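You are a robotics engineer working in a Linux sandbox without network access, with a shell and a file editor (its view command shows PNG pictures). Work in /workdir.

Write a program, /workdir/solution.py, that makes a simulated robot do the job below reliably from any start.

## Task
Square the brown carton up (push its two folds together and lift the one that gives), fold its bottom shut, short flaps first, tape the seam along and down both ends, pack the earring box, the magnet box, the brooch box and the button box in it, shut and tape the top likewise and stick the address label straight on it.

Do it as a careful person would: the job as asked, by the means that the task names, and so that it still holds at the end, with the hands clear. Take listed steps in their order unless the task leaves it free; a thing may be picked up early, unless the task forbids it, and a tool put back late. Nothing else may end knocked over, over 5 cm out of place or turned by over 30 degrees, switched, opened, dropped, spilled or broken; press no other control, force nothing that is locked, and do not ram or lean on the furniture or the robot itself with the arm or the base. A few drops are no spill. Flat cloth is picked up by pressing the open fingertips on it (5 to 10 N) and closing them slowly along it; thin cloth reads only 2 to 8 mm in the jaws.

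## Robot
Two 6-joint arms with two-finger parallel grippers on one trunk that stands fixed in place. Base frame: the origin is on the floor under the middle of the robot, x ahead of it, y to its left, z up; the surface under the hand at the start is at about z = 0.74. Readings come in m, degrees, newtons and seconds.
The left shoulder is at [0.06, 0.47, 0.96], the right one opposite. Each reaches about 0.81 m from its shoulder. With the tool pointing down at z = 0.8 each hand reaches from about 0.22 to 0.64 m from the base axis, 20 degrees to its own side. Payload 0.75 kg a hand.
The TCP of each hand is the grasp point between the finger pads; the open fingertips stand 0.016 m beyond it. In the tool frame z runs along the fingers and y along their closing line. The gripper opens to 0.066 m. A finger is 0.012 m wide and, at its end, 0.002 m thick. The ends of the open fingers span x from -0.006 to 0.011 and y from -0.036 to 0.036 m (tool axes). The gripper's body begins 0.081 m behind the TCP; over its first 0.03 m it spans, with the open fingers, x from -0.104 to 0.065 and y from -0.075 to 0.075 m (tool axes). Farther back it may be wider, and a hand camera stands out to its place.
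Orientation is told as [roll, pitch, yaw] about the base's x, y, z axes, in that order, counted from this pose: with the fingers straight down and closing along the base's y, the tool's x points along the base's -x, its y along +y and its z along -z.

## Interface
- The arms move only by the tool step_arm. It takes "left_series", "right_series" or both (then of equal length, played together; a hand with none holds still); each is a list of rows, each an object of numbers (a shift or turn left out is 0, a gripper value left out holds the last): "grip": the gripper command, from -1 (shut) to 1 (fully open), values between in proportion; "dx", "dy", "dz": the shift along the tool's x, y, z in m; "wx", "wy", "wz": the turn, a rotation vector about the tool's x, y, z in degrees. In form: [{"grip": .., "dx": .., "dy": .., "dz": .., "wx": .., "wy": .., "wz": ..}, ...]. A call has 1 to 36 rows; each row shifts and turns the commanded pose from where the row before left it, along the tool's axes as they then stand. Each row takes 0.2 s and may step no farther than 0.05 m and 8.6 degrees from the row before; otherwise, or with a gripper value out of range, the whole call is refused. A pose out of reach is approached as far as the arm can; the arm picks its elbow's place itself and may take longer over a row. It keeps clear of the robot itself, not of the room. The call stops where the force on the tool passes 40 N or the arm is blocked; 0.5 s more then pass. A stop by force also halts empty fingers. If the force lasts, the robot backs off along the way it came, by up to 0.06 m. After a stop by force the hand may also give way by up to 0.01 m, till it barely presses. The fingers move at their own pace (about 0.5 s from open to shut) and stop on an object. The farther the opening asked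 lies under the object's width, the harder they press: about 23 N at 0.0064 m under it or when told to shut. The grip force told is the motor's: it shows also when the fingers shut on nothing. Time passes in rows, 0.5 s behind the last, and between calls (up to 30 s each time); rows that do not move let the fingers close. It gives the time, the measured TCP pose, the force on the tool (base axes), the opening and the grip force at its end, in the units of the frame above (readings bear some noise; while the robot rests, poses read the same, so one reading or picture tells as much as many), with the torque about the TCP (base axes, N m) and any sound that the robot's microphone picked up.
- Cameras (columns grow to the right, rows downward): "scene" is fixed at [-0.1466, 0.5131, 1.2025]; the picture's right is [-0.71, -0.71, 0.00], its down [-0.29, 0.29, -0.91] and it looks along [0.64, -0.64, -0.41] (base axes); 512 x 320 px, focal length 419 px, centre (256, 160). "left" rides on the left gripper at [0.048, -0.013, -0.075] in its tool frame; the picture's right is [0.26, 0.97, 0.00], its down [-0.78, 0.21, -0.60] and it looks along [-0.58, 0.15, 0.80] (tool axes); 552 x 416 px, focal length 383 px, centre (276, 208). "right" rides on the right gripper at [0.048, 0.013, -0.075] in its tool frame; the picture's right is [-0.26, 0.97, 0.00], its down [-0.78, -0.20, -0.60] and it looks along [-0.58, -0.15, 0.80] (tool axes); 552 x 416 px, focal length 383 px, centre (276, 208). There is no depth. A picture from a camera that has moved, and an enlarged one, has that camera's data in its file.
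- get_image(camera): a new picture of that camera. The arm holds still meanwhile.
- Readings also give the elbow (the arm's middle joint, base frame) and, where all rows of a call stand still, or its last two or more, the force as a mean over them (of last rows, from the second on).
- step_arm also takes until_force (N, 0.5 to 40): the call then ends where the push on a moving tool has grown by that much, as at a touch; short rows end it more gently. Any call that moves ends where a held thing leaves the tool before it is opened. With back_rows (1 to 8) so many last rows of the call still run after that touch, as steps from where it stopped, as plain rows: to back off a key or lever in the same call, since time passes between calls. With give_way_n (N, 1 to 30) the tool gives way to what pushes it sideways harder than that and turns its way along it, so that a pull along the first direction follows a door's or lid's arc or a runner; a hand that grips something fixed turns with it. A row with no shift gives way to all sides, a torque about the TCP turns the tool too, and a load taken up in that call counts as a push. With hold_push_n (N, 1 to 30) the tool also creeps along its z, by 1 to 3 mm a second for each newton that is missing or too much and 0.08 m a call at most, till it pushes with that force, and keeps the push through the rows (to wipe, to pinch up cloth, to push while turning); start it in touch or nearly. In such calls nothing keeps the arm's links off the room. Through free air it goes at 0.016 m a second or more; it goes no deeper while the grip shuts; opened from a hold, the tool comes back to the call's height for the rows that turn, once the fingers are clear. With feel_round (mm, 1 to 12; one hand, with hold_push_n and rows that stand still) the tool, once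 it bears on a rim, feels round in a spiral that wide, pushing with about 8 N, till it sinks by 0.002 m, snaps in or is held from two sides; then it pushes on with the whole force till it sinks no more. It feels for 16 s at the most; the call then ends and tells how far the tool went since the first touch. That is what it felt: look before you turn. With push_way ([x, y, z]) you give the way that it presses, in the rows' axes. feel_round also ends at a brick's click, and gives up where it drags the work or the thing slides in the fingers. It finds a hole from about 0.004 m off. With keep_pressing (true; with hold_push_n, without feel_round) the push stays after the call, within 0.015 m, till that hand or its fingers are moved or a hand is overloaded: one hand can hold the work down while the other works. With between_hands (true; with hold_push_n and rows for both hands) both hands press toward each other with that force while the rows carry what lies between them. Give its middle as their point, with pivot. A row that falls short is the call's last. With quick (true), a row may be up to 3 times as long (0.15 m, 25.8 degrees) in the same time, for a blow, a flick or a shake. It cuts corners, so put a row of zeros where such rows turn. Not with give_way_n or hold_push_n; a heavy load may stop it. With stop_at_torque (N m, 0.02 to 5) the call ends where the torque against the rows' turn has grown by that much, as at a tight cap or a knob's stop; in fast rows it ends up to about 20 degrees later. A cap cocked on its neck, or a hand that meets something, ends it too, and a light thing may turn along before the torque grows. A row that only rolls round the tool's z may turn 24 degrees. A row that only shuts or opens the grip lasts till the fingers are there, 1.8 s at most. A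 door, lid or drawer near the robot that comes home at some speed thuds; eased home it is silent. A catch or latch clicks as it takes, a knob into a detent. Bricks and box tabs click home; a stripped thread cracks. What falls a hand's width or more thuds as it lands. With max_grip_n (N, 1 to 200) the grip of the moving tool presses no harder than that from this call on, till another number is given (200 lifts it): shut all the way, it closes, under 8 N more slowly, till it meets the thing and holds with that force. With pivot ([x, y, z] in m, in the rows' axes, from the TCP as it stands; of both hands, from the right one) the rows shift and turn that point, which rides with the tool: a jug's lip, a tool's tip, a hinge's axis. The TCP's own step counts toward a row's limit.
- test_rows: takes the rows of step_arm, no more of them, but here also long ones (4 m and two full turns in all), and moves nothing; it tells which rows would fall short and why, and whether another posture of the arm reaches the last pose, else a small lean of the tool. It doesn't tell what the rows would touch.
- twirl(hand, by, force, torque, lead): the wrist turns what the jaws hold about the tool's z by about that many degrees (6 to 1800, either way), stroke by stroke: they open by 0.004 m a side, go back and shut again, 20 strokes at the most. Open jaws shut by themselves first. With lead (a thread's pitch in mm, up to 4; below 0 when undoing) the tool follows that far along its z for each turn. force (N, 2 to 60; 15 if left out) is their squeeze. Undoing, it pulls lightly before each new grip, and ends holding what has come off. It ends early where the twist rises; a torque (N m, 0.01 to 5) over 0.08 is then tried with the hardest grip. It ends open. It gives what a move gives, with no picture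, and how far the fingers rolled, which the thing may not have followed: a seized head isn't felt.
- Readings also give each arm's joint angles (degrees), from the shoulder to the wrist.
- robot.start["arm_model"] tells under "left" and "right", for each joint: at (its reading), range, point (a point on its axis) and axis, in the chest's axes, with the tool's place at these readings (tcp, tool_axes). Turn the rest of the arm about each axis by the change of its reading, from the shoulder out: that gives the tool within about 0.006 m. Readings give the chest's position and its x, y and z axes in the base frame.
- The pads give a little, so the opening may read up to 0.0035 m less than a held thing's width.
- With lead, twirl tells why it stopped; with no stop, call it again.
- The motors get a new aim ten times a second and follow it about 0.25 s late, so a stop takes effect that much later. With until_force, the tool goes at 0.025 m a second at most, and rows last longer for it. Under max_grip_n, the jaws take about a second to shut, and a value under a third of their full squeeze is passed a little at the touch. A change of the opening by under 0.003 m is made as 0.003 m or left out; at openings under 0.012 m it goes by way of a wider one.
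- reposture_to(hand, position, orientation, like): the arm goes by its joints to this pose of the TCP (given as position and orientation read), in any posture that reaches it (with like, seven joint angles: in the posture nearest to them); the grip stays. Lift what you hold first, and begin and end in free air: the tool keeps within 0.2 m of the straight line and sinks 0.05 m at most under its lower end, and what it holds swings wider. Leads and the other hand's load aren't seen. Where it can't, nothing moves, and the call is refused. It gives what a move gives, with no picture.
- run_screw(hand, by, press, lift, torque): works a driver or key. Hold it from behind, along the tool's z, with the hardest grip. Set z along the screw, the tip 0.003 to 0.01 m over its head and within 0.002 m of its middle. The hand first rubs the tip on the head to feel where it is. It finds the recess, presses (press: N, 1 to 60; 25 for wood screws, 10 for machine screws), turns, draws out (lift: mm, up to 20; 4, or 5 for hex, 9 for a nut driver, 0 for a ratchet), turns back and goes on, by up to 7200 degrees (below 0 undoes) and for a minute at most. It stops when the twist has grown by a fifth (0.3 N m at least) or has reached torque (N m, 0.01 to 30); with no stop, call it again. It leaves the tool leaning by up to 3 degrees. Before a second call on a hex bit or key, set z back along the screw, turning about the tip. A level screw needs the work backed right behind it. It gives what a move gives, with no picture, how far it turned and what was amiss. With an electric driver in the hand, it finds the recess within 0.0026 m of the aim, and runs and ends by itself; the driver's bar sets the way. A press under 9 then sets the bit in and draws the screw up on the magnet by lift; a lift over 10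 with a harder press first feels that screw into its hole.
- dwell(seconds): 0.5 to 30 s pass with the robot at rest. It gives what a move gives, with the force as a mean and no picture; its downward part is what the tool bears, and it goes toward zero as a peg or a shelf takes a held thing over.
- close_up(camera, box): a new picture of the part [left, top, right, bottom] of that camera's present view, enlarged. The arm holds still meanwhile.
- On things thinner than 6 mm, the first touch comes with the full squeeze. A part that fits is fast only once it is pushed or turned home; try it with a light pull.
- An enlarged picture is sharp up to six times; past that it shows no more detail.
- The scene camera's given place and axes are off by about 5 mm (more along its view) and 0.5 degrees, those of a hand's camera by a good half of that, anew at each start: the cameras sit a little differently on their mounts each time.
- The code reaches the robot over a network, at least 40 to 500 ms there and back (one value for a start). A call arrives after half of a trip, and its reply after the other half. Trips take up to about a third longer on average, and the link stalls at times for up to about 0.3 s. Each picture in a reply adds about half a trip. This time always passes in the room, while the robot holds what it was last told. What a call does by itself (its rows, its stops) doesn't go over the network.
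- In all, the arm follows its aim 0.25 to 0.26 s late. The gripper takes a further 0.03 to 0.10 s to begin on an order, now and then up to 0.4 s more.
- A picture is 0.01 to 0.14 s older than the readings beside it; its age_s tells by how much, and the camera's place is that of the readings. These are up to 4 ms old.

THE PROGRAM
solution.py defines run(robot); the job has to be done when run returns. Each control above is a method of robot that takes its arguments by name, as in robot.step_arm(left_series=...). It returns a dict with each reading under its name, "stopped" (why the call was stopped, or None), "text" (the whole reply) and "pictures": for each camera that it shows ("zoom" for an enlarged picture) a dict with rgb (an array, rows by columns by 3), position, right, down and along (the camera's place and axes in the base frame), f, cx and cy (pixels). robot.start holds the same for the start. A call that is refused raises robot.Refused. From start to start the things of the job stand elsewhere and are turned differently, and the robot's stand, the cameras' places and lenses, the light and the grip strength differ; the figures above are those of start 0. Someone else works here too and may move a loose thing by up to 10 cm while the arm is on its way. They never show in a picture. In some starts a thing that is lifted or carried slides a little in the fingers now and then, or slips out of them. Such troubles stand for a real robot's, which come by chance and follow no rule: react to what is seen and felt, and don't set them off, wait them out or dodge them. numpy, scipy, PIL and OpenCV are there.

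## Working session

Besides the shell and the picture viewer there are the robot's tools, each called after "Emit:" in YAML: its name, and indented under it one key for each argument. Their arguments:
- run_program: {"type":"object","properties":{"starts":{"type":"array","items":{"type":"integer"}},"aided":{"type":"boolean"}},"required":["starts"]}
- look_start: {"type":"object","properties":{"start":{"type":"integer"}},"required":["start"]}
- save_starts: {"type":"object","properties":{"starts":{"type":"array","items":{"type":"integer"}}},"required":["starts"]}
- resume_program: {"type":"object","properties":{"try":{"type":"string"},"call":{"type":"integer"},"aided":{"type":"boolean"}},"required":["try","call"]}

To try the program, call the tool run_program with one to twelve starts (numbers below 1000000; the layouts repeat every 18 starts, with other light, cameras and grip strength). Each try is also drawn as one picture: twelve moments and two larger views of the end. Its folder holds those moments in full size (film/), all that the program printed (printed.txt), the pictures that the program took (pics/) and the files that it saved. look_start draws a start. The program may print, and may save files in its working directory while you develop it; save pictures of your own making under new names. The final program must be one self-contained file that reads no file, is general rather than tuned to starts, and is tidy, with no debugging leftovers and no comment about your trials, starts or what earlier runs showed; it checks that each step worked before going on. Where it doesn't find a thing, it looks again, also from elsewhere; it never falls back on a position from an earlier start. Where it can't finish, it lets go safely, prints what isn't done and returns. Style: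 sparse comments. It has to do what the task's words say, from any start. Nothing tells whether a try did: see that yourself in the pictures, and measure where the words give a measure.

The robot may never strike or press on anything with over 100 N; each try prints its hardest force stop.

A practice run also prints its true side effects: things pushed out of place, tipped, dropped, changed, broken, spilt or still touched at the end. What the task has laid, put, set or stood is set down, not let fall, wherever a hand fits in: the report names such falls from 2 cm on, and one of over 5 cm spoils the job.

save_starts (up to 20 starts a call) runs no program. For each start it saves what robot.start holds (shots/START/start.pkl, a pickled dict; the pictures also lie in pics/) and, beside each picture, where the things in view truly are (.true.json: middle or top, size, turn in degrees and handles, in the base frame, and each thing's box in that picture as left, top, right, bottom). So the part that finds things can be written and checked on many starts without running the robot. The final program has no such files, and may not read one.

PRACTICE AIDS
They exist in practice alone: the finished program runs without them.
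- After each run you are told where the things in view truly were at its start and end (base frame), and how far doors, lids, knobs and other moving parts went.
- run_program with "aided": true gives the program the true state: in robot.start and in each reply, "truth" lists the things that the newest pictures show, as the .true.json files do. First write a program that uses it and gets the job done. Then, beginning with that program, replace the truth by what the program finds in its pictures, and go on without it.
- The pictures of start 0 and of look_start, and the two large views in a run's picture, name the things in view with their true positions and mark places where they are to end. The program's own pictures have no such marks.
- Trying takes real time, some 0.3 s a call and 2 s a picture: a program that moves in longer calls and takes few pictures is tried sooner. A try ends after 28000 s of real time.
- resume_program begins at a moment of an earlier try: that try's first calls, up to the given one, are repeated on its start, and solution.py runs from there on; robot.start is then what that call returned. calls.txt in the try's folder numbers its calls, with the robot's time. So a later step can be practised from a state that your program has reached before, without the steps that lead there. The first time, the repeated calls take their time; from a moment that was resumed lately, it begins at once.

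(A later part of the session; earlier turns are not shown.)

View /workdir/tmp/m.png

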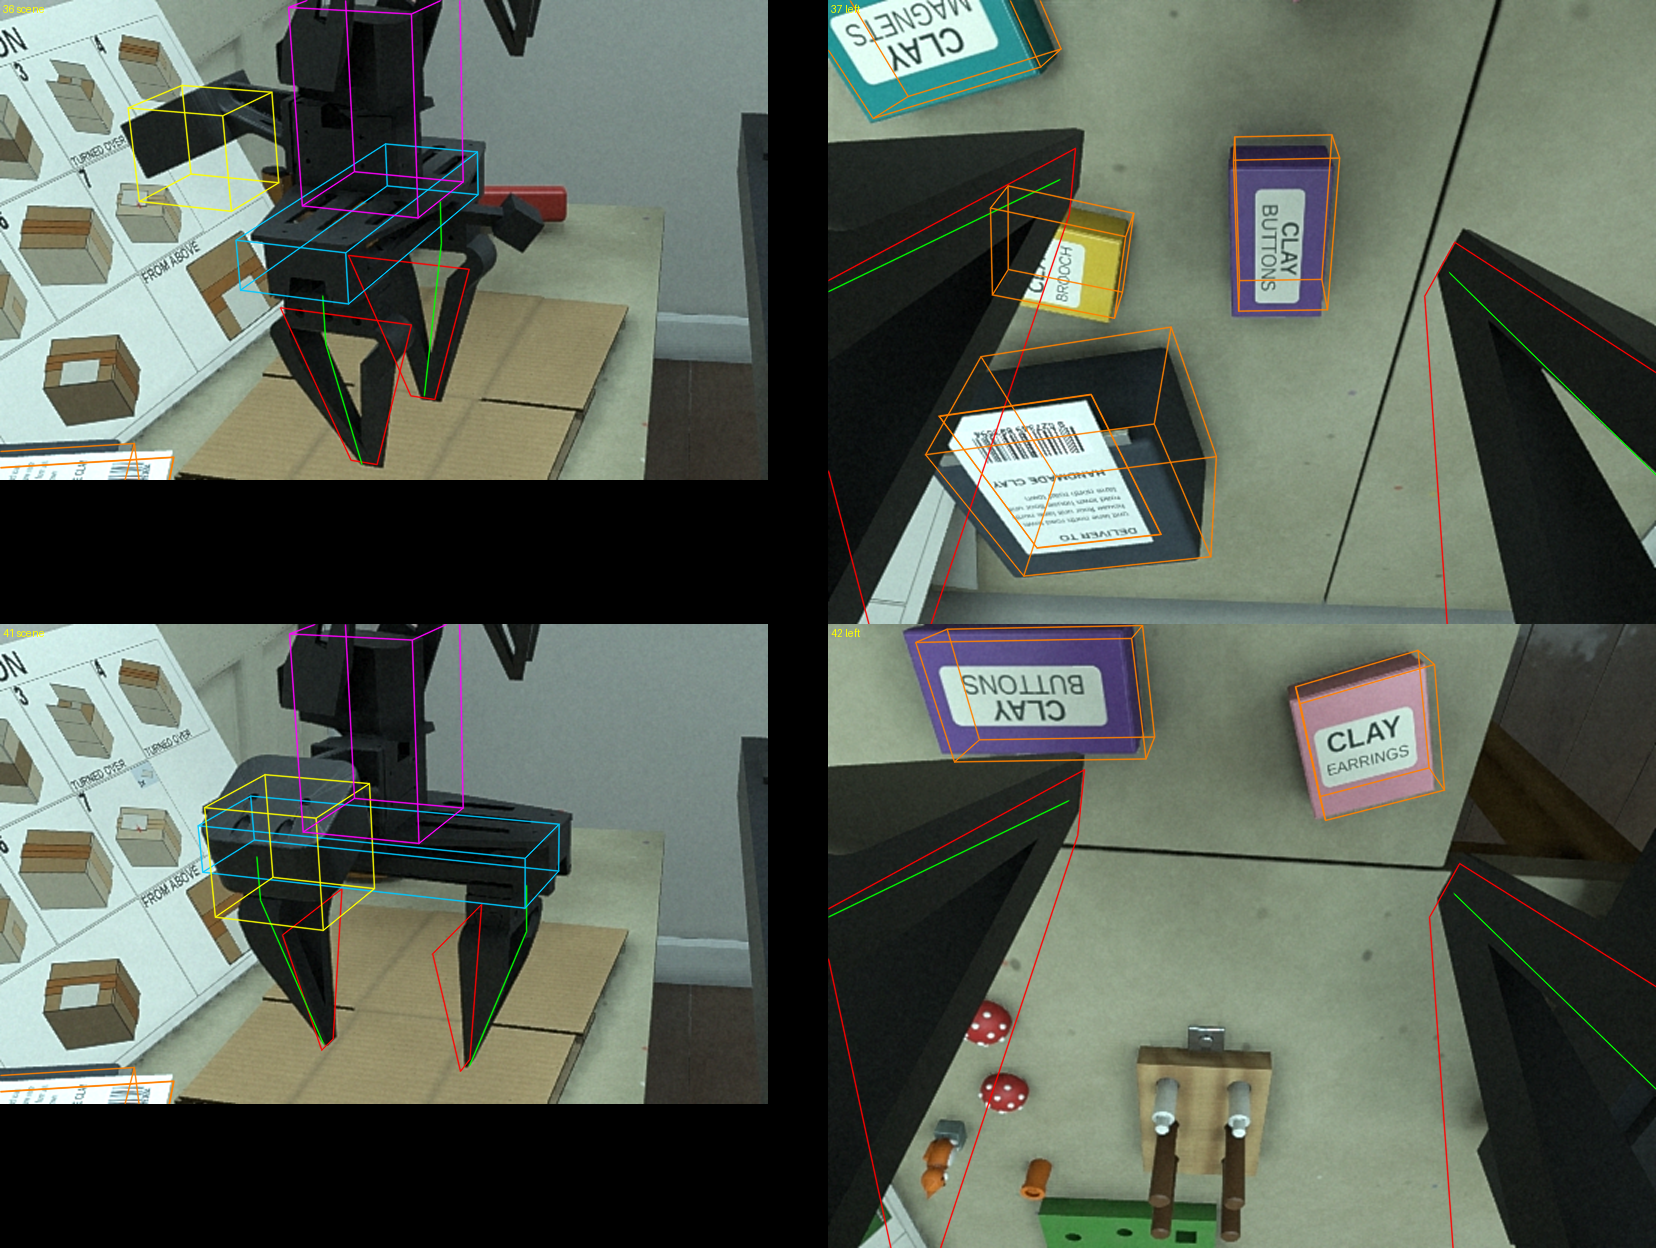

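```bash
cd /workdir; ls; ls dev src ck runs; cat src/10_core.py
```

```text
ck
dev
pics
runs
shots
solution.py
src
start0
tmp
ck:
a.pkl
cal1.pkl
hand0_0.066.pkl
hand0_0.pkl
hand90_0.066.pkl

dev:
L
__pycache__
ba0.py
ba1.py
base0.py
build.py
design.py
h.py
lib.py
mont.py
ov.py
plot.py
sv
tcal.py

runs:
002_start1
003_start0
004_start2
005_start1
006_start1
007_start1
007_start3
008_start9
009_start12
009_start7
010_start1

src:
10_core.py
20_calib.py
"""Erects a flat carton, tapes its bottom, packs four boxes, tapes its top and labels it."""
import cv2
import numpy as np
from scipy import ndimage, sparse
from scipy.optimize import least_squares
from scipy.sparse.linalg import spsolve
from scipy.spatial.transform import Rotation

X, Y, Z = np.eye(3)
TABLE = 0.74
HANDS = ('left', 'right')
DOWN = np.diag([-1.0, 1.0, -1.0])


class Trouble(Exception):
    pass


def vec(*v):
    return np.array(v, float)


def unit(v):
    return np.asarray(v, float) / np.linalg.norm(v)


def norm(v):
    return float(np.linalg.norm(v))


def wrap(deg, period=360.0):
    return (deg + period / 2) % period - period / 2


def turn(rv):
    """Rotation matrix of a rotation vector in degrees."""
    return cv2.Rodrigues(np.radians(np.asarray(rv, float)))[0]


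def rotvec(R):
    return Rotation.from_matrix(R).as_rotvec(degrees=True)


def rpy(roll, pitch, yaw):
    return turn(Z * yaw) @ turn(Y * pitch) @ turn(X * roll) @ DOWN


def heading(v):
    return float(np.degrees(np.arctan2(v[1], v[0])))


def axes(z, y):
    """Tool axes with the fingers along z, closing along y."""
    z = unit(z)
    y = unit(np.asarray(y, float) - z * np.dot(y, z))
    return np.stack([np.cross(y, z), y, z], 1)


class Pose:
    def __init__(self, p, R=None):
        self.p = np.array(p, float)
        self.R = np.eye(3) if R is None else np.array(R, float)

    def __matmul__(self, other):
        if isinstance(other, Pose):
            return Pose(self.p + self.R @ other.p, self.R @ other.R)
        return np.asarray(other) @ self.R.T + self.p

    def __add__(self, shift):
        return Pose(self.p + shift, self.R)

    @property
    def inv(self):
        return Pose(-self.R.T @ self.p, self.R.T)

    def about(self, point, rv):
        R = turn(rv)
        return Pose(point + R @ (self.p - point), R @ self.R)

    def toward(self, other, share):
        return Pose(self.p + (other.p - self.p) * share, self.R @ turn(rotvec(self.R.T @ other.R) * share))

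    def apart(self, other):
        return norm(other.p - self.p), norm(rotvec(self.R.T @ other.R))


class Camera:
    """A picture and the place it was taken from."""

    def __init__(self, picture):
        self.rgb = np.ascontiguousarray(picture['rgb'])
        R = np.stack([picture[k] for k in ('right', 'down', 'along')], 1)
        self.pose = Pose(picture['position'], Rotation.from_matrix(R).as_matrix())
        self.f = float(picture['f'])
        self.centre = vec(picture['cx'], picture['cy']) - 0.5
        self.size = vec(self.rgb.shape[1], self.rgb.shape[0])
        self.clear = np.ones(self.rgb.shape[:2], bool)

    def project(self, points):
        d = (np.asarray(points) - self.pose.p) @ self.pose.R
        return self.centre + self.f * d[..., :2] / np.maximum(d[..., 2:], 1e-3)

    def rays(self, pixels):
        d = (np.asarray(pixels, float) - self.centre) / self.f
        return np.concatenate([d, np.ones_like(d[..., :1])], -1) @ self.pose.R.T

    def hit(self, pixels, level, normal=Z):
        r = self.rays(pixels)
        return self.pose.p + r * ((level - self.pose.p @ normal) / (r @ normal))[..., None]


class Arm:
    """Kinematics of one arm, its calibration and the state of its command."""
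    UPPER, FORE, HAND, CRANK = 0.3059, 0.3, 0.2, 11.31
    LOW = vec(-170, -100, 6, -170, -101, -171)
    HIGH = vec(170, 67, 174, 170, 122, 171)
    FRICTION = vec(0.13, 0.82, 0.36, 0.13, 0.16, 0.2)
    SAG = vec(0, 1.55, 2.0, 10.0, 4.5, 0)

    def __init__(self, name, model):
        self.name = name
        self.side = 1 if name == 'left' else -1
        self.shoulder = vec(*model['point'][1]) + vec(0, 0, 0.96)
        self.signs = vec(-self.side, 1, 1, -self.side, 1, -self.side)
        self.offset = np.zeros(6)
        self.mount = Pose(np.zeros(3))
        self.bias = np.zeros(6)
        self.drift = np.zeros(6)
        self.command = self.goal = self.q = self.read = self.read_q = None
        self.gap = 0.066

    def chain(self, q):
        """Tool pose, joint axes and a point on each axis."""
        R = turn(Z * q[0])
        elbow = self.shoulder + R @ turn(Y * (q[1] + self.CRANK)) @ (self.UPPER * Z)
        fore = R @ turn(Y * (q[1] + q[2] - 90))
        wrist = elbow + self.FORE * fore[:, 0]
        rolled = fore @ turn(X * q[3])
        bent = rolled @ turn(Y * q[4])
        tool = bent @ turn(X * q[5]) @ turn(Y * 90)
        directions = np.array([Z, R[:, 1], R[:, 1], fore[:, 0], rolled[:, 1], bent[:, 0]])
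        points = np.array([self.shoulder, self.shoulder, elbow, wrist, wrist, wrist])
        return Pose(wrist + self.HAND * tool[:, 2], tool), directions, points

    def forward(self, q):
        return self.chain(q)[0]

    def inverse(self, pose, near):
        w = pose.p - self.HAND * pose.R[:, 2] - self.shoulder
        a, b = self.UPPER, self.FORE
        d = min(norm(w), a + b - 1e-6)
        lift = np.degrees(np.arctan2(w[2], np.hypot(w[0], w[1])) + np.arccos((a * a + d * d - b * b) / (2 * a * d)))
        slope = lift - 180 + np.degrees(np.arccos((a * a + b * b - d * d) / (2 * a * b)))
        q = vec(heading(w), 90 - lift - self.CRANK, lift + self.CRANK - slope, 0, 0, 0)
        M = (turn(Z * q[0]) @ turn(Y * -slope)).T @ pose.R @ turn(Y * -90)
        wrist = np.degrees([np.arctan2(M[1, 0], -M[2, 0]), np.arccos(np.clip(M[0, 0], -1, 1)), np.arctan2(M[0, 1], M[0, 2])])
        options = [near[3:] + wrap(v - near[3:]) for v in (wrist, vec(wrist[0] + 180, -wrist[1], wrist[2] + 180))]
        q[3:] = min(options, key=lambda v: norm(v - near[3:]))
        return q

    def margin(self, q):
        """Degrees left before a joint limit or the stretched elbow."""
        r = q - self.offset
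        return float(min((r - self.LOW).min(), (self.HIGH - r).min(), q[2] - self.CRANK - 12))

    def motor_aim(self, q, drift):
        """The pose to command so that the sagging, sticking joints arrive at q."""
        tool, directions, points = self.chain(q)
        lever = lambda j, p: np.cross(p - points[j], -Z) @ directions[j]
        hand = tool.p - 0.11 * tool.R[:, 2]
        load = vec(0, 0.4 * lever(1, points[2]) + 0.6 * lever(1, points[3]), 0.4 * lever(2, points[3]), 0, 0, 0)
        load += [0.7 * lever(j, hand) for j in range(6)]
        return self.forward(q - self.offset - self.SAG * load + self.FRICTION * drift + self.bias)

    def take(self, reading):
        self.read = Pose(reading[self.name + '_position'], rpy(*reading[self.name + '_orientation']))
        near = np.delete(reading[self.name + '_joint angles'], 2) * self.signs
        self.read_q = self.inverse(self.read, near)
        self.gap = reading[self.name + '_finger_gap']
        self.force = vec(*reading[self.name + '_force'])

    @property
    def now(self):
        return self.forward(self.read_q + self.offset)

    def rebase(self):
        self.q = self.read_q + self.offset
        self.goal = self.forward(self.q)

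    def true_camera(self, pose, read_q):
        return self.forward(read_q + self.offset) @ self.forward(read_q).inv @ pose @ self.mount


class Rig:
    """Both arms and the cameras, in calibrated coordinates."""

    def __init__(self, robot):
        self.robot = robot
        self.arms = {h: Arm(h, robot.start['arm_model'][h]) for h in HANDS}
        self.left, self.right = self.arms['left'], self.arms['right']
        self.scene = Camera(robot.start['pictures']['scene'])
        self.take(robot.start)
        for arm in self.arms.values():
            arm.rebase()
            arm.command = arm.read

    def take(self, reading):
        self.reading = reading
        for arm in self.arms.values():
            arm.take(reading)

    def call(self, name, **arguments):
        reply = getattr(self.robot, name)(**arguments)
        if 'left_position' in reply:
            self.take(reply)
        return reply

    def look(self, name, box=None):
        if box is None:
            view = Camera(self.call('get_image', camera=name)['pictures'][name])
        else:
            view = Camera(self.call('close_up', camera=name, box=[int(b) for b in box])['pictures']['zoom'])
        view.name, view.told = name, view.pose
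        if name == 'scene':
            view.pose = self.scene.pose
        else:
            arm = self.arms[name]
            view.read_q, view.gap = arm.read_q, arm.gap
            view.pose = arm.true_camera(view.told, view.read_q)
        return view

    def reposture(self, hand, q):
        """Goes by the joints, which also pins the commanded pose down."""
        arm = self.arms[hand]
        arm.drift = np.sign(q - arm.q)
        aim = arm.motor_aim(q, arm.drift)
        angles = Rotation.from_matrix(aim.R @ DOWN).as_euler('xyz', degrees=True)
        self.call('reposture_to', hand=hand, position=aim.p.tolist(), orientation=angles.tolist(),
                  like=np.insert((q - arm.offset) * arm.signs, 2, 0).tolist())
        arm.command, arm.q, arm.goal = aim, q.copy(), arm.forward(q)

    def move(self, left=None, right=None, step=0.03, twist=7.0, **options):
        """Straight lines through the given poses; True unless the robot stopped short."""
        ways = {h: w if isinstance(w, list) else [w] for h, w in zip(HANDS, (left, right)) if w is not None}
        tracks = {h: [] for h in ways}
        at = {h: self.arms[h].goal for h in ways}
        q = {h: self.arms[h].q for h in ways}
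        for leg in zip(*ways.values()):
            spans = np.array([at[h].apart(to) for h, to in zip(ways, leg)]).max(0)
            n = max(1, int(np.ceil(max(spans[0] / step, spans[1] / twist) - 1e-6)))
            for h, to in zip(ways, leg):
                for k in range(1, n + 1):
                    q[h] = self.arms[h].inverse(at[h].toward(to, k / n), q[h])
                    tracks[h].append(q[h])
                at[h] = to
        return self.play(tracks, **options)

    def swing(self, left=None, right=None, pace=6.5, **options):
        """Straight lines in joint space to the given joint angles."""
        ends = {h: q for h, q in zip(HANDS, (left, right)) if q is not None}
        n = max(1, int(np.ceil(max(np.abs(q - self.arms[h].q).max() for h, q in ends.items()) / pace)))
        return self.play({h: list(np.linspace(self.arms[h].q, q, n + 1)[1:]) for h, q in ends.items()}, **options)

    def play(self, tracks, grip=None, rest=0, **options):
        grips = grip if isinstance(grip, dict) else {h: grip for h in tracks}
        steps = {}
        for h, track in tracks.items():
            arm = self.arms[h]
            q, drift, steps[h] = arm.q, arm.drift, []
            for to in track + track[-1:] * rest:
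                if arm.margin(to) < min(-2.0, arm.margin(q) - 0.01):
                    raise Trouble(f'a place is out of reach of the {h} arm')
                drift = np.clip(drift + (to - q) / 0.12, -1, 1)
                steps[h].append((to, drift, arm.motor_aim(to, drift)))
                q = to
        rows = {h: [] for h in tracks}
        last = {h: self.arms[h].command for h in tracks}
        for group in zip(*steps.values()):
            spans = np.array([last[h].apart(s[2]) for h, s in zip(tracks, group)]).max(0)
            n = max(1, int(np.ceil(max(spans[0] / 0.048, spans[1] / 8.4))))
            for h, (q, drift, aim) in zip(tracks, group):
                rows[h] += [(q, drift, last[h].toward(aim, k / n)) for k in range(1, n + 1)]
                last[h] = aim
        for first in range(0, len(next(iter(rows.values()))), 36):
            series = {}
            for h in tracks:
                arm, series[h + '_series'] = self.arms[h], []
                for q, drift, aim in rows[h][first:first + 36]:
                    d = arm.command.inv @ aim
                    row = dict(zip(('dx', 'dy', 'dz', 'wx', 'wy', 'wz'), np.r_[d.p, rotvec(d.R)].tolist()))
                    if grips.get(h) is not None:
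                        row['grip'] = float(grips[h])
                    series[h + '_series'].append(row)
                    arm.command, arm.q, arm.drift = aim, q, drift
                arm.goal = arm.forward(arm.q)
            reply = self.call('step_arm', **series, **options)
            if reply['stopped']:
                for h in tracks:
                    arm = self.arms[h]
                    arm.command = arm.read
                    arm.rebase()
                return False
        return True

    def grip(self, hand, gap, rest=1, **options):
        value = np.clip(gap / 0.033 - 1, -1, 1)
        self.play({hand: [self.arms[hand].q]}, grip=value, rest=rest, **options)
        return self.arms[hand].gap

    def settle(self, *hands, within=0.0015, tries=3):
        """Takes up what the joints still lack of the goal; for free air."""
        for _ in range(tries):
            late = [h for h in hands if self.arms[h].now.apart(self.arms[h].goal)[0] > within
                    or self.arms[h].now.apart(self.arms[h].goal)[1] > within * 500]
            if not late:
                break
            for h in late:
                arm = self.arms[h]
                error = np.clip(arm.q - arm.read_q - arm.offset, -2, 2)
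                back = (error * arm.drift < 0) & (np.abs(error) > 0.15)
                arm.bias = np.clip(arm.bias + np.where(error * arm.drift > 0, 0.9, 0.6 * back) * error, -3, 3)
                arm.drift = np.where(back | (error * arm.drift > 0), np.sign(error), arm.drift)
            self.play({h: [self.arms[h].q] for h in late})
```

```bash
cd /workdir; cat src/20_calib.py; cat dev/h.py; cat solution.py; cat dev/sv dev/L dev/build.py
```

```text
# ---------------------------------------------------------------- calibration

def features(view):
    grey = cv2.cvtColor(view.rgb, cv2.COLOR_RGB2GRAY)
    grey = cv2.convertScaleAbs(grey, alpha=200.0 / max(np.percentile(grey, 98), 20))
    points, marks = cv2.SIFT_create(1500, contrastThreshold=0.012).detectAndCompute(grey, view.clear.astype(np.uint8))
    if marks is None:
        return np.zeros((0, 2)), np.zeros((0, 128), np.float32)
    return np.array([k.pt for k in points]) - 0.25, np.sqrt(marks / (marks.sum(1, keepdims=True) + 1e-9))


def link_features(views, found, slack):
    """Tracks of features that look alike and whose rays meet within slack (radians)."""
    rays = [v.rays(f[0]) for v, f in zip(views, found)]
    rays = [r / np.linalg.norm(r, axis=1, keepdims=True) for r in rays]
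    links = []
    for i, a in enumerate(views):
        for j, b in enumerate(views[:i]):
            base = b.pose.p - a.pose.p
            if min(len(rays[i]), len(rays[j])) < 2 or norm(base) < 0.01:
                continue
            cost = 2 - 2 * found[i][1] @ found[j][1].T
            planes = np.cross(base, rays[i])
            planes /= np.linalg.norm(planes, axis=1, keepdims=True)
            cost[np.abs(planes @ rays[j].T) > slack] = 4
            best = cost.argmin(1)
            two = np.partition(cost, 1, axis=1)
            own = np.arange(len(best))
            good = (two[:, 0] < 0.55 * np.minimum(two[:, 1], 0.45)) & (cost.argmin(0)[best] == own)
            own, best = own[good], best[good]
            if slack > 0.02:
                if len(own) < 10:
                    continue
                flat = lambda v, px: (px - v.centre) / v.f
                kept = cv2.findEssentialMat(flat(a, found[i][0][own]), flat(b, found[j][0][best]), np.eye(3),
                                            cv2.RANSAC, 0.999, 1.2 / a.f)[1]
                if kept is None or kept.sum() < 10:
                    continue
                own, best = own[kept[:, 0] > 0], best[kept[:, 0] > 0]
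            links += [((i, int(m)), (j, int(n))) for m, n in zip(own, best)]
    groups = {}
    for a, b in links:
        ga, gb = groups.setdefault(a, {a[0]: a[1]}), groups.setdefault(b, {b[0]: b[1]})
        if ga is not gb and not ga.keys() & gb.keys():
            ga.update(gb)
            groups.update({item: ga for item in gb.items()})
    points, sightings = [], []
    for group in {id(g): g for g in groups.values()}.values():
        across = [np.eye(3) - np.outer(rays[i][k], rays[i][k]) for i, k in group.items()]
        if np.linalg.eigvalsh(sum(across))[0] < 0.01:
            continue
        p = np.linalg.solve(sum(across), sum(Q @ views[i].pose.p for Q, i in zip(across, group)))
        if TABLE - 0.08 < p[2] < 1.1 and 0.2 < p[0] < 1.0:
            sightings += [(i, len(points), *found[i][0][k]) for i, k in group.items()]
            points.append(p)
    return np.array(points), np.array(sightings)


def adjust(rig, views, points, sightings, blur):
    """Bundle adjustment of the joint offsets, the camera mounts and the scene camera."""
    which, point, pixels = sightings[:, 0].astype(int), sightings[:, 1].astype(int), sightings[:, 2:]
    focal = np.array([v.f for v in views])[which, None]
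    centre = np.array([v.centre for v in views])[which]
    spread = np.r_[np.tile([1.0, 1.0, 1.0, 3.0, 3.0, 4.0] + [0.004] * 3 + [0.25] * 3, 2), [0.007] * 3, [0.5] * 3]
    scene_told = Camera(rig.robot.start['pictures']['scene']).pose

    def state():
        parts = [np.r_[a.offset, a.mount.p, rotvec(a.mount.R)] for a in rig.arms.values()]
        d = scene_told.inv @ rig.scene.pose
        return np.r_[parts[0], parts[1], d.p, rotvec(d.R)]

    def apply(x):
        for arm, v in zip(rig.arms.values(), x[:24].reshape(2, 12)):
            arm.offset, arm.mount = v[:6].copy(), Pose(v[6:9], turn(v[9:]))
        rig.scene.pose = scene_told @ Pose(x[24:27], turn(x[27:]))
        for v in views:
            v.pose = rig.scene.pose if v.name == 'scene' else rig.arms[v.name].true_camera(v.told, v.read_q)

    x = state()
    for step in range(24):
        apply(x)
        moves = np.zeros((len(views), 6, 30))
        for v, m in zip(views, moves):
            first = {'left': 6, 'right': 18, 'scene': 24}[v.name]
            m[:3, first:first + 3], m[3:, first + 3:first + 6] = v.pose.R, np.radians(v.pose.R)
            if v.name != 'scene':
                arm = rig.arms[v.name]
                _, directions, pivots = arm.chain(v.read_q + arm.offset)
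                m[:, first - 6:first] = np.radians(np.c_[np.cross(directions, v.pose.p - pivots), directions].T)
        R = np.array([v.pose.R for v in views])[which]
        d = points[point] - np.array([v.pose.p for v in views])[which]
        local = np.einsum('nji,nj->ni', R, d)
        depth = np.maximum(local[:, 2:], 0.02)
        error = centre + focal * local[:, :2] / depth - pixels
        miss = np.linalg.norm(error, axis=1)
        scale = max(0.6, blur * 0.75 ** step)
        weight = (local[:, 2] > 0.03) / (1 + (miss / scale / 2) ** 2) / scale
        lens = np.zeros((len(d), 2, 3))
        lens[:, 0, 0] = lens[:, 1, 1] = 1
        lens[:, :, 2] = -local[:, :2] / depth
        by_point = np.einsum('nij,nkj->nik', lens * (focal / depth * weight[:, None])[:, :, None], R)
        by_rig = np.concatenate([-by_point, np.cross(by_point, d[:, None, :])], 2) @ moves[which]
        V = np.tile(np.eye(3) * 100.0, (len(points), 1, 1))
        W, g = np.zeros((len(points), 30, 3)), np.zeros((len(points), 3))
        r = error * weight[:, None]
        np.add.at(V, point, by_point.transpose(0, 2, 1) @ by_point)
        np.add.at(W, point, by_rig.transpose(0, 2, 1) @ by_point)
        np.add.at(g, point, np.einsum('nij,ni->nj', by_point, r))
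        Vi = np.linalg.inv(V)
        J = by_rig.reshape(-1, 30)
        trust = 0.25
        H = trust * (J.T @ J - np.einsum('pik,pjk->ij', W @ Vi, W)) + np.diag(spread ** -2.0)
        b = trust * (J.T @ r.ravel() - np.einsum('pik,pk->i', W @ Vi, g)) + x / spread ** 2
        dx = -np.linalg.solve(H, b)
        points = points - np.einsum('pij,pj->pi', Vi, g + dx @ W)
        x = x + dx
    apply(x)
    return points, miss, np.linalg.inv(H)


def calibrate(rig, views):
    """Returns the landmarks, how many sightings agree per view, and the uncertainty."""
    found = [features(v) for v in views]
    for slack, blur in ((0.17, 25.0), (0.012, 3.0), (0.005, 1.0)):
        points, sightings = link_features(views, found, slack)
        if len(points) < 30:
            raise Trouble('too little is seen to calibrate the arms')
        points, miss, covariance = adjust(rig, views, points, sightings, blur)
    good = sightings[miss < 1.2].astype(int)
    for arm in rig.arms.values():
        arm.rebase()
    return points[np.bincount(good[:, 1], minlength=len(points)) >= 3], np.bincount(good[:, 0], minlength=len(views)), covariance


SURVEY = {
    'left': [(-61, -18, 122, 22, 26, -78), (-60, -20, 142, 44, 29, -71), (-29, 29, 57, -16, 93, 16),
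             (-27, 39, 61, -40, 102, 28), (-1, 31, 76, -54, 108, 58), (10, 11, 122, -57, 77, 19),
             (-39, -12, 125, -71, 22, -26), (-47, -7, 130, -17, 22, 39), (4, -18, 152, -77, 49, 75)],
    'right': [(24, 25, 75, 39, 87, 20), (-9, 16, 86, 63, 102, 3), (-44, -27, 119, 44, 80, -61),
              (-34, -16, 128, 38, 83, -90), (24, -33, 151, 73, 23, -38), (51, 7, 93, 5, 71, -30),
              (46, 7, 75, -18, 97, -38), (60, 16, 59, -18, 108, 41), (67, -23, 126, -45, 38, 125)]}


def survey(rig):
    """Looks over the table from many postures and calibrates on what is seen."""
    for hand, arm in rig.arms.items():
        rig.reposture(hand, arm.inverse(Pose((0.33, 0.2 * arm.side, 1.07), DOWN), vec(0, 0, 90, 0, 90, 0)))
    views = []
    for left, right in zip(SURVEY['left'], SURVEY['right']):
        rig.swing(left=vec(*left), right=vec(*right), rest=2)
        views += [rig.look(h) for h in HANDS]
    views.append(rig.look('scene'))
    return views, calibrate(rig, views)
import sys, os, pickle, json, time, builtins, subprocess
sys.dont_write_bytecode = True
import glob, types
m = types.ModuleType('m'); sys.modules['m'] = m
_src = ''.join(open(f).read() for f in sorted(glob.glob('/workdir/src/*.py')))
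import linecache; linecache.cache['m.py'] = (len(_src), None, _src.splitlines(True), 'm.py')
exec(compile(_src, 'm.py', 'exec'), m.__dict__)
from m import *
np.set_printoptions(precision=4, suppress=True, linewidth=200)
INRUN = '/runs/' in os.getcwd()
_log = open('log.txt', 'w') if INRUN else None
def print(*a, **k): builtins.print(*a, **k, file=_log, flush=True)
m.print = print
_call = Rig.call
def call(s, name, **k):
    r = _call(s, name, **k); s.n = getattr(s, 'n', 0) + 1; note(s, r)
    if r.get('stopped'): print('   STOP', s.n, r['stopped'][:150])
    extra = [l for l in r['text'].split('\n') if not l.startswith(('clock', 'left', 'right', 'chest', 'stops so far', 'taken', 'stopped')) and 'times; it has' not in l]
    if extra: print('   TEXT', s.n, extra)
    return r
Rig.call = call
_look = Rig.look
def look(s, name, box=None):
    v = _look(s, name, box); v.truth = {k: t for k, t in s.truth.items() if t['n'] == s.n}; v.n = s.n
    if INRUN:
        os.makedirs('v', exist_ok=True); pickle.dump(v, open(f'v/{s.n:03d}_{name}.pkl', 'wb'))
    return v
Rig.look = look
def note(s, r):
    if not hasattr(s, 'truth'): s.truth = {}
    for t in r.get('truth') or []: s.truth[t['name'].replace('brown carton ', '')] = dict(t, n=getattr(s, 'n', 0))
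def show(s, *hs):
    for h in hs or HANDS:
        a = s.arms[h]; T = a.now
        print(f"#{s.n} {h[0]} {np.round(T.p, 3)} err {np.round((T.p - a.goal.p) * 1000, 1)} {np.round(rotvec(T.R @ a.goal.R.T), 1)} F {np.round(a.force)} gap {a.gap} q {np.round(a.read_q).astype(int)}")
def state(s, tag=''):
    T = s.truth; c = T.get('brown carton')
    out = f"   {tag}#{s.n} carton {c['centre']} yaw {c['yaw']} tilt {c['tilt']}{'' if c['n'] == s.n else ' OLD'} " if c else f'   {tag}'
    for n, t in sorted(T.items(), key=lambda kv: kv[0].split()[1:] + kv[0].split()[:1]):
        if 'now' in t and t['n'] == s.n: out += ''.join(w[0] for w in n.split()[:2]) + f"={t['now']:.0f} "
    print(out)
def zoom_at(s, p, half):
    c = s.scene; u, v = c.project(p); r = c.f * half / ((p - c.pose.p) @ c.pose.R[:, 2])
    return s.look('scene', [max(0, u - 1.6 * r), max(0, v - r), min(512, u + 1.6 * r), min(320, v + r)])
class Stub: pass
def mark(s, name, **extra):
    rb = s.robot; s.robot = Stub(); s.robot.start = getattr(s, 'start0', None)
    s.extra = dict(getattr(s, 'extra', {}), **extra)
    pickle.dump(s, open(f'/workdir/ck/{name}.pkl', 'wb')); pickle.dump(s, open(f'ck_{name}.pkl', 'wb')); s.robot = rb
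    print('MARK', name, 'call', s.n, os.path.basename(os.getcwd()))
def begin(robot, name=None):
    if name:
        s = pickle.load(open(name if '/' in name else f'/workdir/ck/{name}.pkl', 'rb')); s.robot = robot
    else:
        s = Rig(robot); s.n = 0; s.start0 = robot.start; s.extra = {}; note(s, robot.start)
    return s
def fresh():
    st = pickle.load(open('/workdir/shots/0/start.pkl', 'rb')); rb = Stub(); rb.start = st
    return Rig(rb)
def last(k=1): return subprocess.getoutput(f'/workdir/dev/L {k}')
def views(run=None):
    run = run or last()
    if '/' not in run: run = '/workdir/runs/' + run
    return {int(os.path.basename(f).split('_')[0]): pickle.load(open(f, 'rb')) for f in sorted(glob.glob(run + '/v/*.pkl'))}
def sheet(ims, cols=3, scale=1.0, out='/workdir/tmp/m.png', labels=None):
    from PIL import Image, ImageDraw
    L = []
    for i, a in enumerate(ims):
        lab = labels[i] if labels else ''
        if hasattr(a, 'rgb'): lab = lab or f'{getattr(a, "n", "")} {getattr(a, "name", "")}'; a = a.rgb
        im = Image.fromarray(a).convert('RGB'); im = im.resize((int(im.width * scale), int(im.height * scale)), Image.LANCZOS)
        ImageDraw.Draw(im).text((3, 3), lab, fill=(255, 255, 0)); L.append(im)
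    w = max(i.width for i in L); rows = [L[i:i + cols] for i in range(0, len(L), cols)]; hs = [max(i.height for i in r) for r in rows]
    W = Image.new('RGB', (w * min(cols, len(L)), sum(hs)))
    for j, r in enumerate(rows):
        for i, im in enumerate(r): W.paste(im, (i * w, sum(hs[:j])))
    W.save(out)
def up(v, k):
    w = Stub(); w.rgb = cv2.resize(cv2.convertScaleAbs(v.rgb, alpha=1.25), None, fx=k, fy=k, interpolation=cv2.INTER_CUBIC); w.v = v; w.k = k; w.n = getattr(v, 'n', ''); w.name = getattr(v, 'name', '')
    return w
def line(w, P, col=(255, 0, 0), closed=False):
    P = np.asarray(P)
    if (((P - w.v.pose.p) @ w.v.pose.R[:, 2]) < 0.005).any(): return
    uv = (w.v.project(P) + 0.5) * w.k - 0.5
    cv2.polylines(w.rgb, [np.round(np.clip(uv, -9000, 9000) * 16).astype(np.int32)], closed, col, 1, cv2.LINE_AA, 4)
def cuboid(w, T, lo, hi, col=(255, 0, 0)):
    for z in (lo[2], hi[2]): line(w, T @ np.array([[lo[0], lo[1], z], [hi[0], lo[1], z], [hi[0], hi[1], z], [lo[0], hi[1], z]]), col, True)
    for x in (lo[0], hi[0]):
        for y in (lo[1], hi[1]): line(w, T @ np.array([[x, y, lo[2]], [x, y, hi[2]]]), col)
def tpose(t): return Pose(t['centre'], turn(Z * t['yaw']))
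import sys; sys.path.insert(0, '/workdir/dev')
from h import *
def run(robot):
    g = begin(robot)
    V, (pts, cnt, cov) = survey(g)
    z = pts[:, 2]; print(cnt, len(pts), np.median(z[abs(z - .74) < .006]))
    for a in g.arms.values(): print(a.offset, a.mount.p, rotvec(a.mount.R))
    g.swing(**{h: a.inverse(Pose((0.36, 0.2 * a.side, 1.0), DOWN), vec(0, 0, 90, 0, 90, 0)) for h, a in g.arms.items()}); show(g)
    mark(g, 'cal1', pts=pts)
    g.settle('left', 'right'); show(g)
    for yaw, gap in ((0, .066), (90, .066), (0, 0)):
        g.move(left=Pose((0.36, 0.3, 0.93), rpy(0, 0, yaw - 12)), grip=gap / .033 - 1, rest=3); show(g, 'left'); g.settle('left'); show(g, 'left')
        zoom_at(g, vec(0.36, 0.3, 1.0), 0.1); g.look('left')
        mark(g, f'hand{yaw}_{gap}')
#!/usr/bin/env python3
# sv [-r run] [-c cols] [-s scale] [n ...]   sheet of saved views (default last 6)
import sys; sys.path.insert(0,'/workdir/dev')
from h import *
a=sys.argv[1:];o={'-r':None,'-c':3,'-s':0.9}
while a and a[0] in o: o[a[0]]=a[1];a=a[2:]
V=views(o['-r']);ks=sorted(V)
sel=ks[int(a[0]):] if a and a[0][0]=='-' else ([int(x) for x in a] or ks[-6:])
print(ks[-30:]);sheet([V[k] for k in sel],int(o['-c']),float(o['-s']))
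#!/bin/bash
# last run dir
ls -d /workdir/runs/* | sort -t/ -k4 -n | tail -${1:-1} | head -1
import glob,sys
src=''.join(open(f).read() for f in sorted(glob.glob('/workdir/src/*.py')))
open('/workdir/dev/m.py','w').write(src)
if len(sys.argv)>1: open('/workdir/solution.py','w').write(src)
```

View /workdir/start0/pics/000_scene.png

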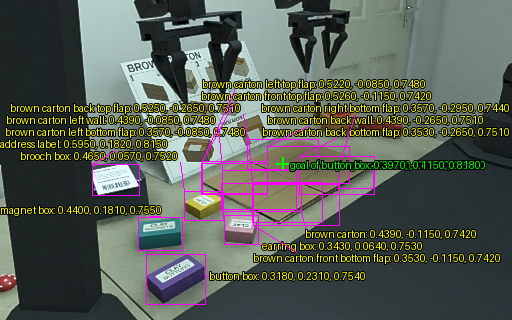

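```bash
cd /workdir; cat shots/1/pics/*scene*.true.json | head -c 5000; ls runs/010_start1 runs/010_start1/film; tail -20 runs/010_start1/calls.txt
```

```text
{"time_s": 0.0, "things": [{"name": "brown carton", "centre": [0.426, -0.021, 0.742], "size": [0.21, 0.096, 0.004], "yaw": -97.0, "tilt": 0, "foot_top_z": [0.74, 0.743], "box": [198, 170, 258, 203]}, {"name": "earring box", "centre": [0.309, 0.33, 0.753], "size": [0.052, 0.052, 0.026], "yaw": -161.0, "tilt": 0, "foot_top_z": [0.74, 0.766], "box": [242, 257, 280, 294]}, {"name": "brown carton inside", "top": [0.384, -0.016, 0.818], "size": [0.198, 0.138], "yaw": -97.0}, {"name": "magnet box", "centre": [0.36, 0.175, 0.755], "size": [0.075, 0.05, 0.03], "yaw": -72.0, "tilt": 0, "foot_top_z": [0.74, 0.77], "box": [230, 203, 261, 238]}, {"name": "brooch box", "centre": [0.467, 0.209, 0.752], "size": [0.05, 0.062, 0.024], "yaw": 169.0, "tilt": 0, "foot_top_z": [0.74, 0.764], "box": [169, 212, 207, 243]}, {"name": "button box", "centre": [0.445, 0.319, 0.754], "size": [0.08, 0.045, 0.028], "yaw": 4.0, "tilt": 0, "foot_top_z": [0.74, 0.768], "box": [154, 247, 208, 279]}, {"name": "address label", "centre": [0.567, 0.21, 0.815], "size": [0.076, 0.114, 0.0], "yaw": -76.0, "tilt": 0, "foot_top_z": [0.814, 0.816], "box": [100, 185, 168, 207]}, {"name": "brown carton front bottom flap", "centre": [0.34, -0.011, 0.742], "handles": [[0.315, 0.026, 0.742]], "moves": "turns", "axis": [0.11, 0.99, 0.0], "pivot": [0.378, -0.015, 0.742], "now": 0.0, "shut_open": [90.0, 0.0], "box": [239, 167, 290, 207]}, {"name": "brown carton left bottom flap", "centre": [0.348, 0.018, 0.748], "handles": [[0.315, -0.002, 0.749]], "moves": "turns", "axis": [-0.11, -0.99, 0.03], "pivot": [0.386, 0.014, 0.748], "now": 0.0, "shut_open": [90.0, 0.0], "box":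 [237, 170, 284, 205]}, {"name": "brown carton back bottom flap", "centre": [0.323, -0.16, 0.751], "handles": [[0.29, -0.19, 0.751]], "moves": "turns", "axis": [-0.11, -0.99, 0.0], "pivot": [0.361, -0.164, 0.751], "now": 0.0, "shut_open": [90.0, 0.0], "box": [257, 141, 299, 174]}, {"name": "brown carton left wall", "centre": [0.43, 0.009, 0.748], "moves": "turns", "axis": [-0.99, 0.11, 0.0], "pivot": [0.421, -0.066, 0.749], "now": 2.0, "shut_open": [90.0, 0.0], "box": [199, 166, 254, 202]}, {"name": "brown carton back wall", "centre": [0.409, -0.17, 0.751], "moves": "turns", "axis": [-0.99, 0.11, 0.0], "pivot": [0.397, -0.274, 0.749], "now": 178.0, "shut_open": [90.0, 0.0], "box": [220, 137, 274, 170]}, {"name": "brown carton left top flap", "centre": [0.511, -0.001, 0.748], "handles": [[0.541, -0.004, 0.748]], "moves": "turns", "axis": [0.11, 0.99, -0.03], "pivot": [0.474, 0.004, 0.748], "now": 0.0, "shut_open": [90.0, 0.0], "box": [170, 163, 221, 196]}, {"name": "brown carton front top flap", "centre": [0.512, -0.031, 0.742], "handles": [[0.541, -0.034, 0.742]], "moves": "turns", "axis": [-0.11, -0.99, 0.0], "pivot": [0.474, -0.026, 0.742], "now": 0.0, "shut_open": [90.0, 0.0], "box": [168, 191, 198, 197]}, {"name": "brown carton back top flap", "centre": [0.495, -0.18, 0.751], "handles": [[0.524, -0.183, 0.751]], "moves": "turns", "axis": [0.11, 0.99, 0.0], "pivot": [0.457, -0.175, 0.751], "now": 0.0, "shut_open": [90.0, 0.0], "box": [193, 135, 242, 166]}, {"name": "carton leaflet", "centre": [0.684, -0.096, 0.873], "size": [0.42, 0.193, 0.265], "yaw": -101.0, "tilt": 0, "foot_top_z": [0.74, 1.005], "box": [48, 49, 210, 197]}]}runs/010_start1:
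calls.txt
ck_cal1.pkl
ck_hand0_0.066.pkl
ck_hand0_0.pkl
ck_hand90_0.066.pkl
film
film.png
log.txt
pics
printed.txt
solution.py
v

runs/010_start1/film:
00_0s.png
01_6s.png
02_15s.png
03_22s.png
04_28s.png
05_39s.png
06_45s.png
07_58s.png
08_63s.png
09_68s.png
10_75s.png
11_77s.png
27 43.8 s step_arm
28 44.1 s get_image
29 44.6 s get_image
30 45.1 s get_image
31 57.6 s step_arm
32 58.6 s step_arm
33 59.6 s step_arm
34 62.1 s step_arm
35 63.2 s step_arm
36 63.5 s close_up
37 64.0 s get_image
38 68.2 s step_arm
39 69.2 s step_arm
40 70.3 s step_arm
41 70.6 s close_up
42 71.1 s get_image
43 75.3 s step_arm
44 76.3 s step_arm
45 76.7 s close_up
46 77.2 s get_image
```

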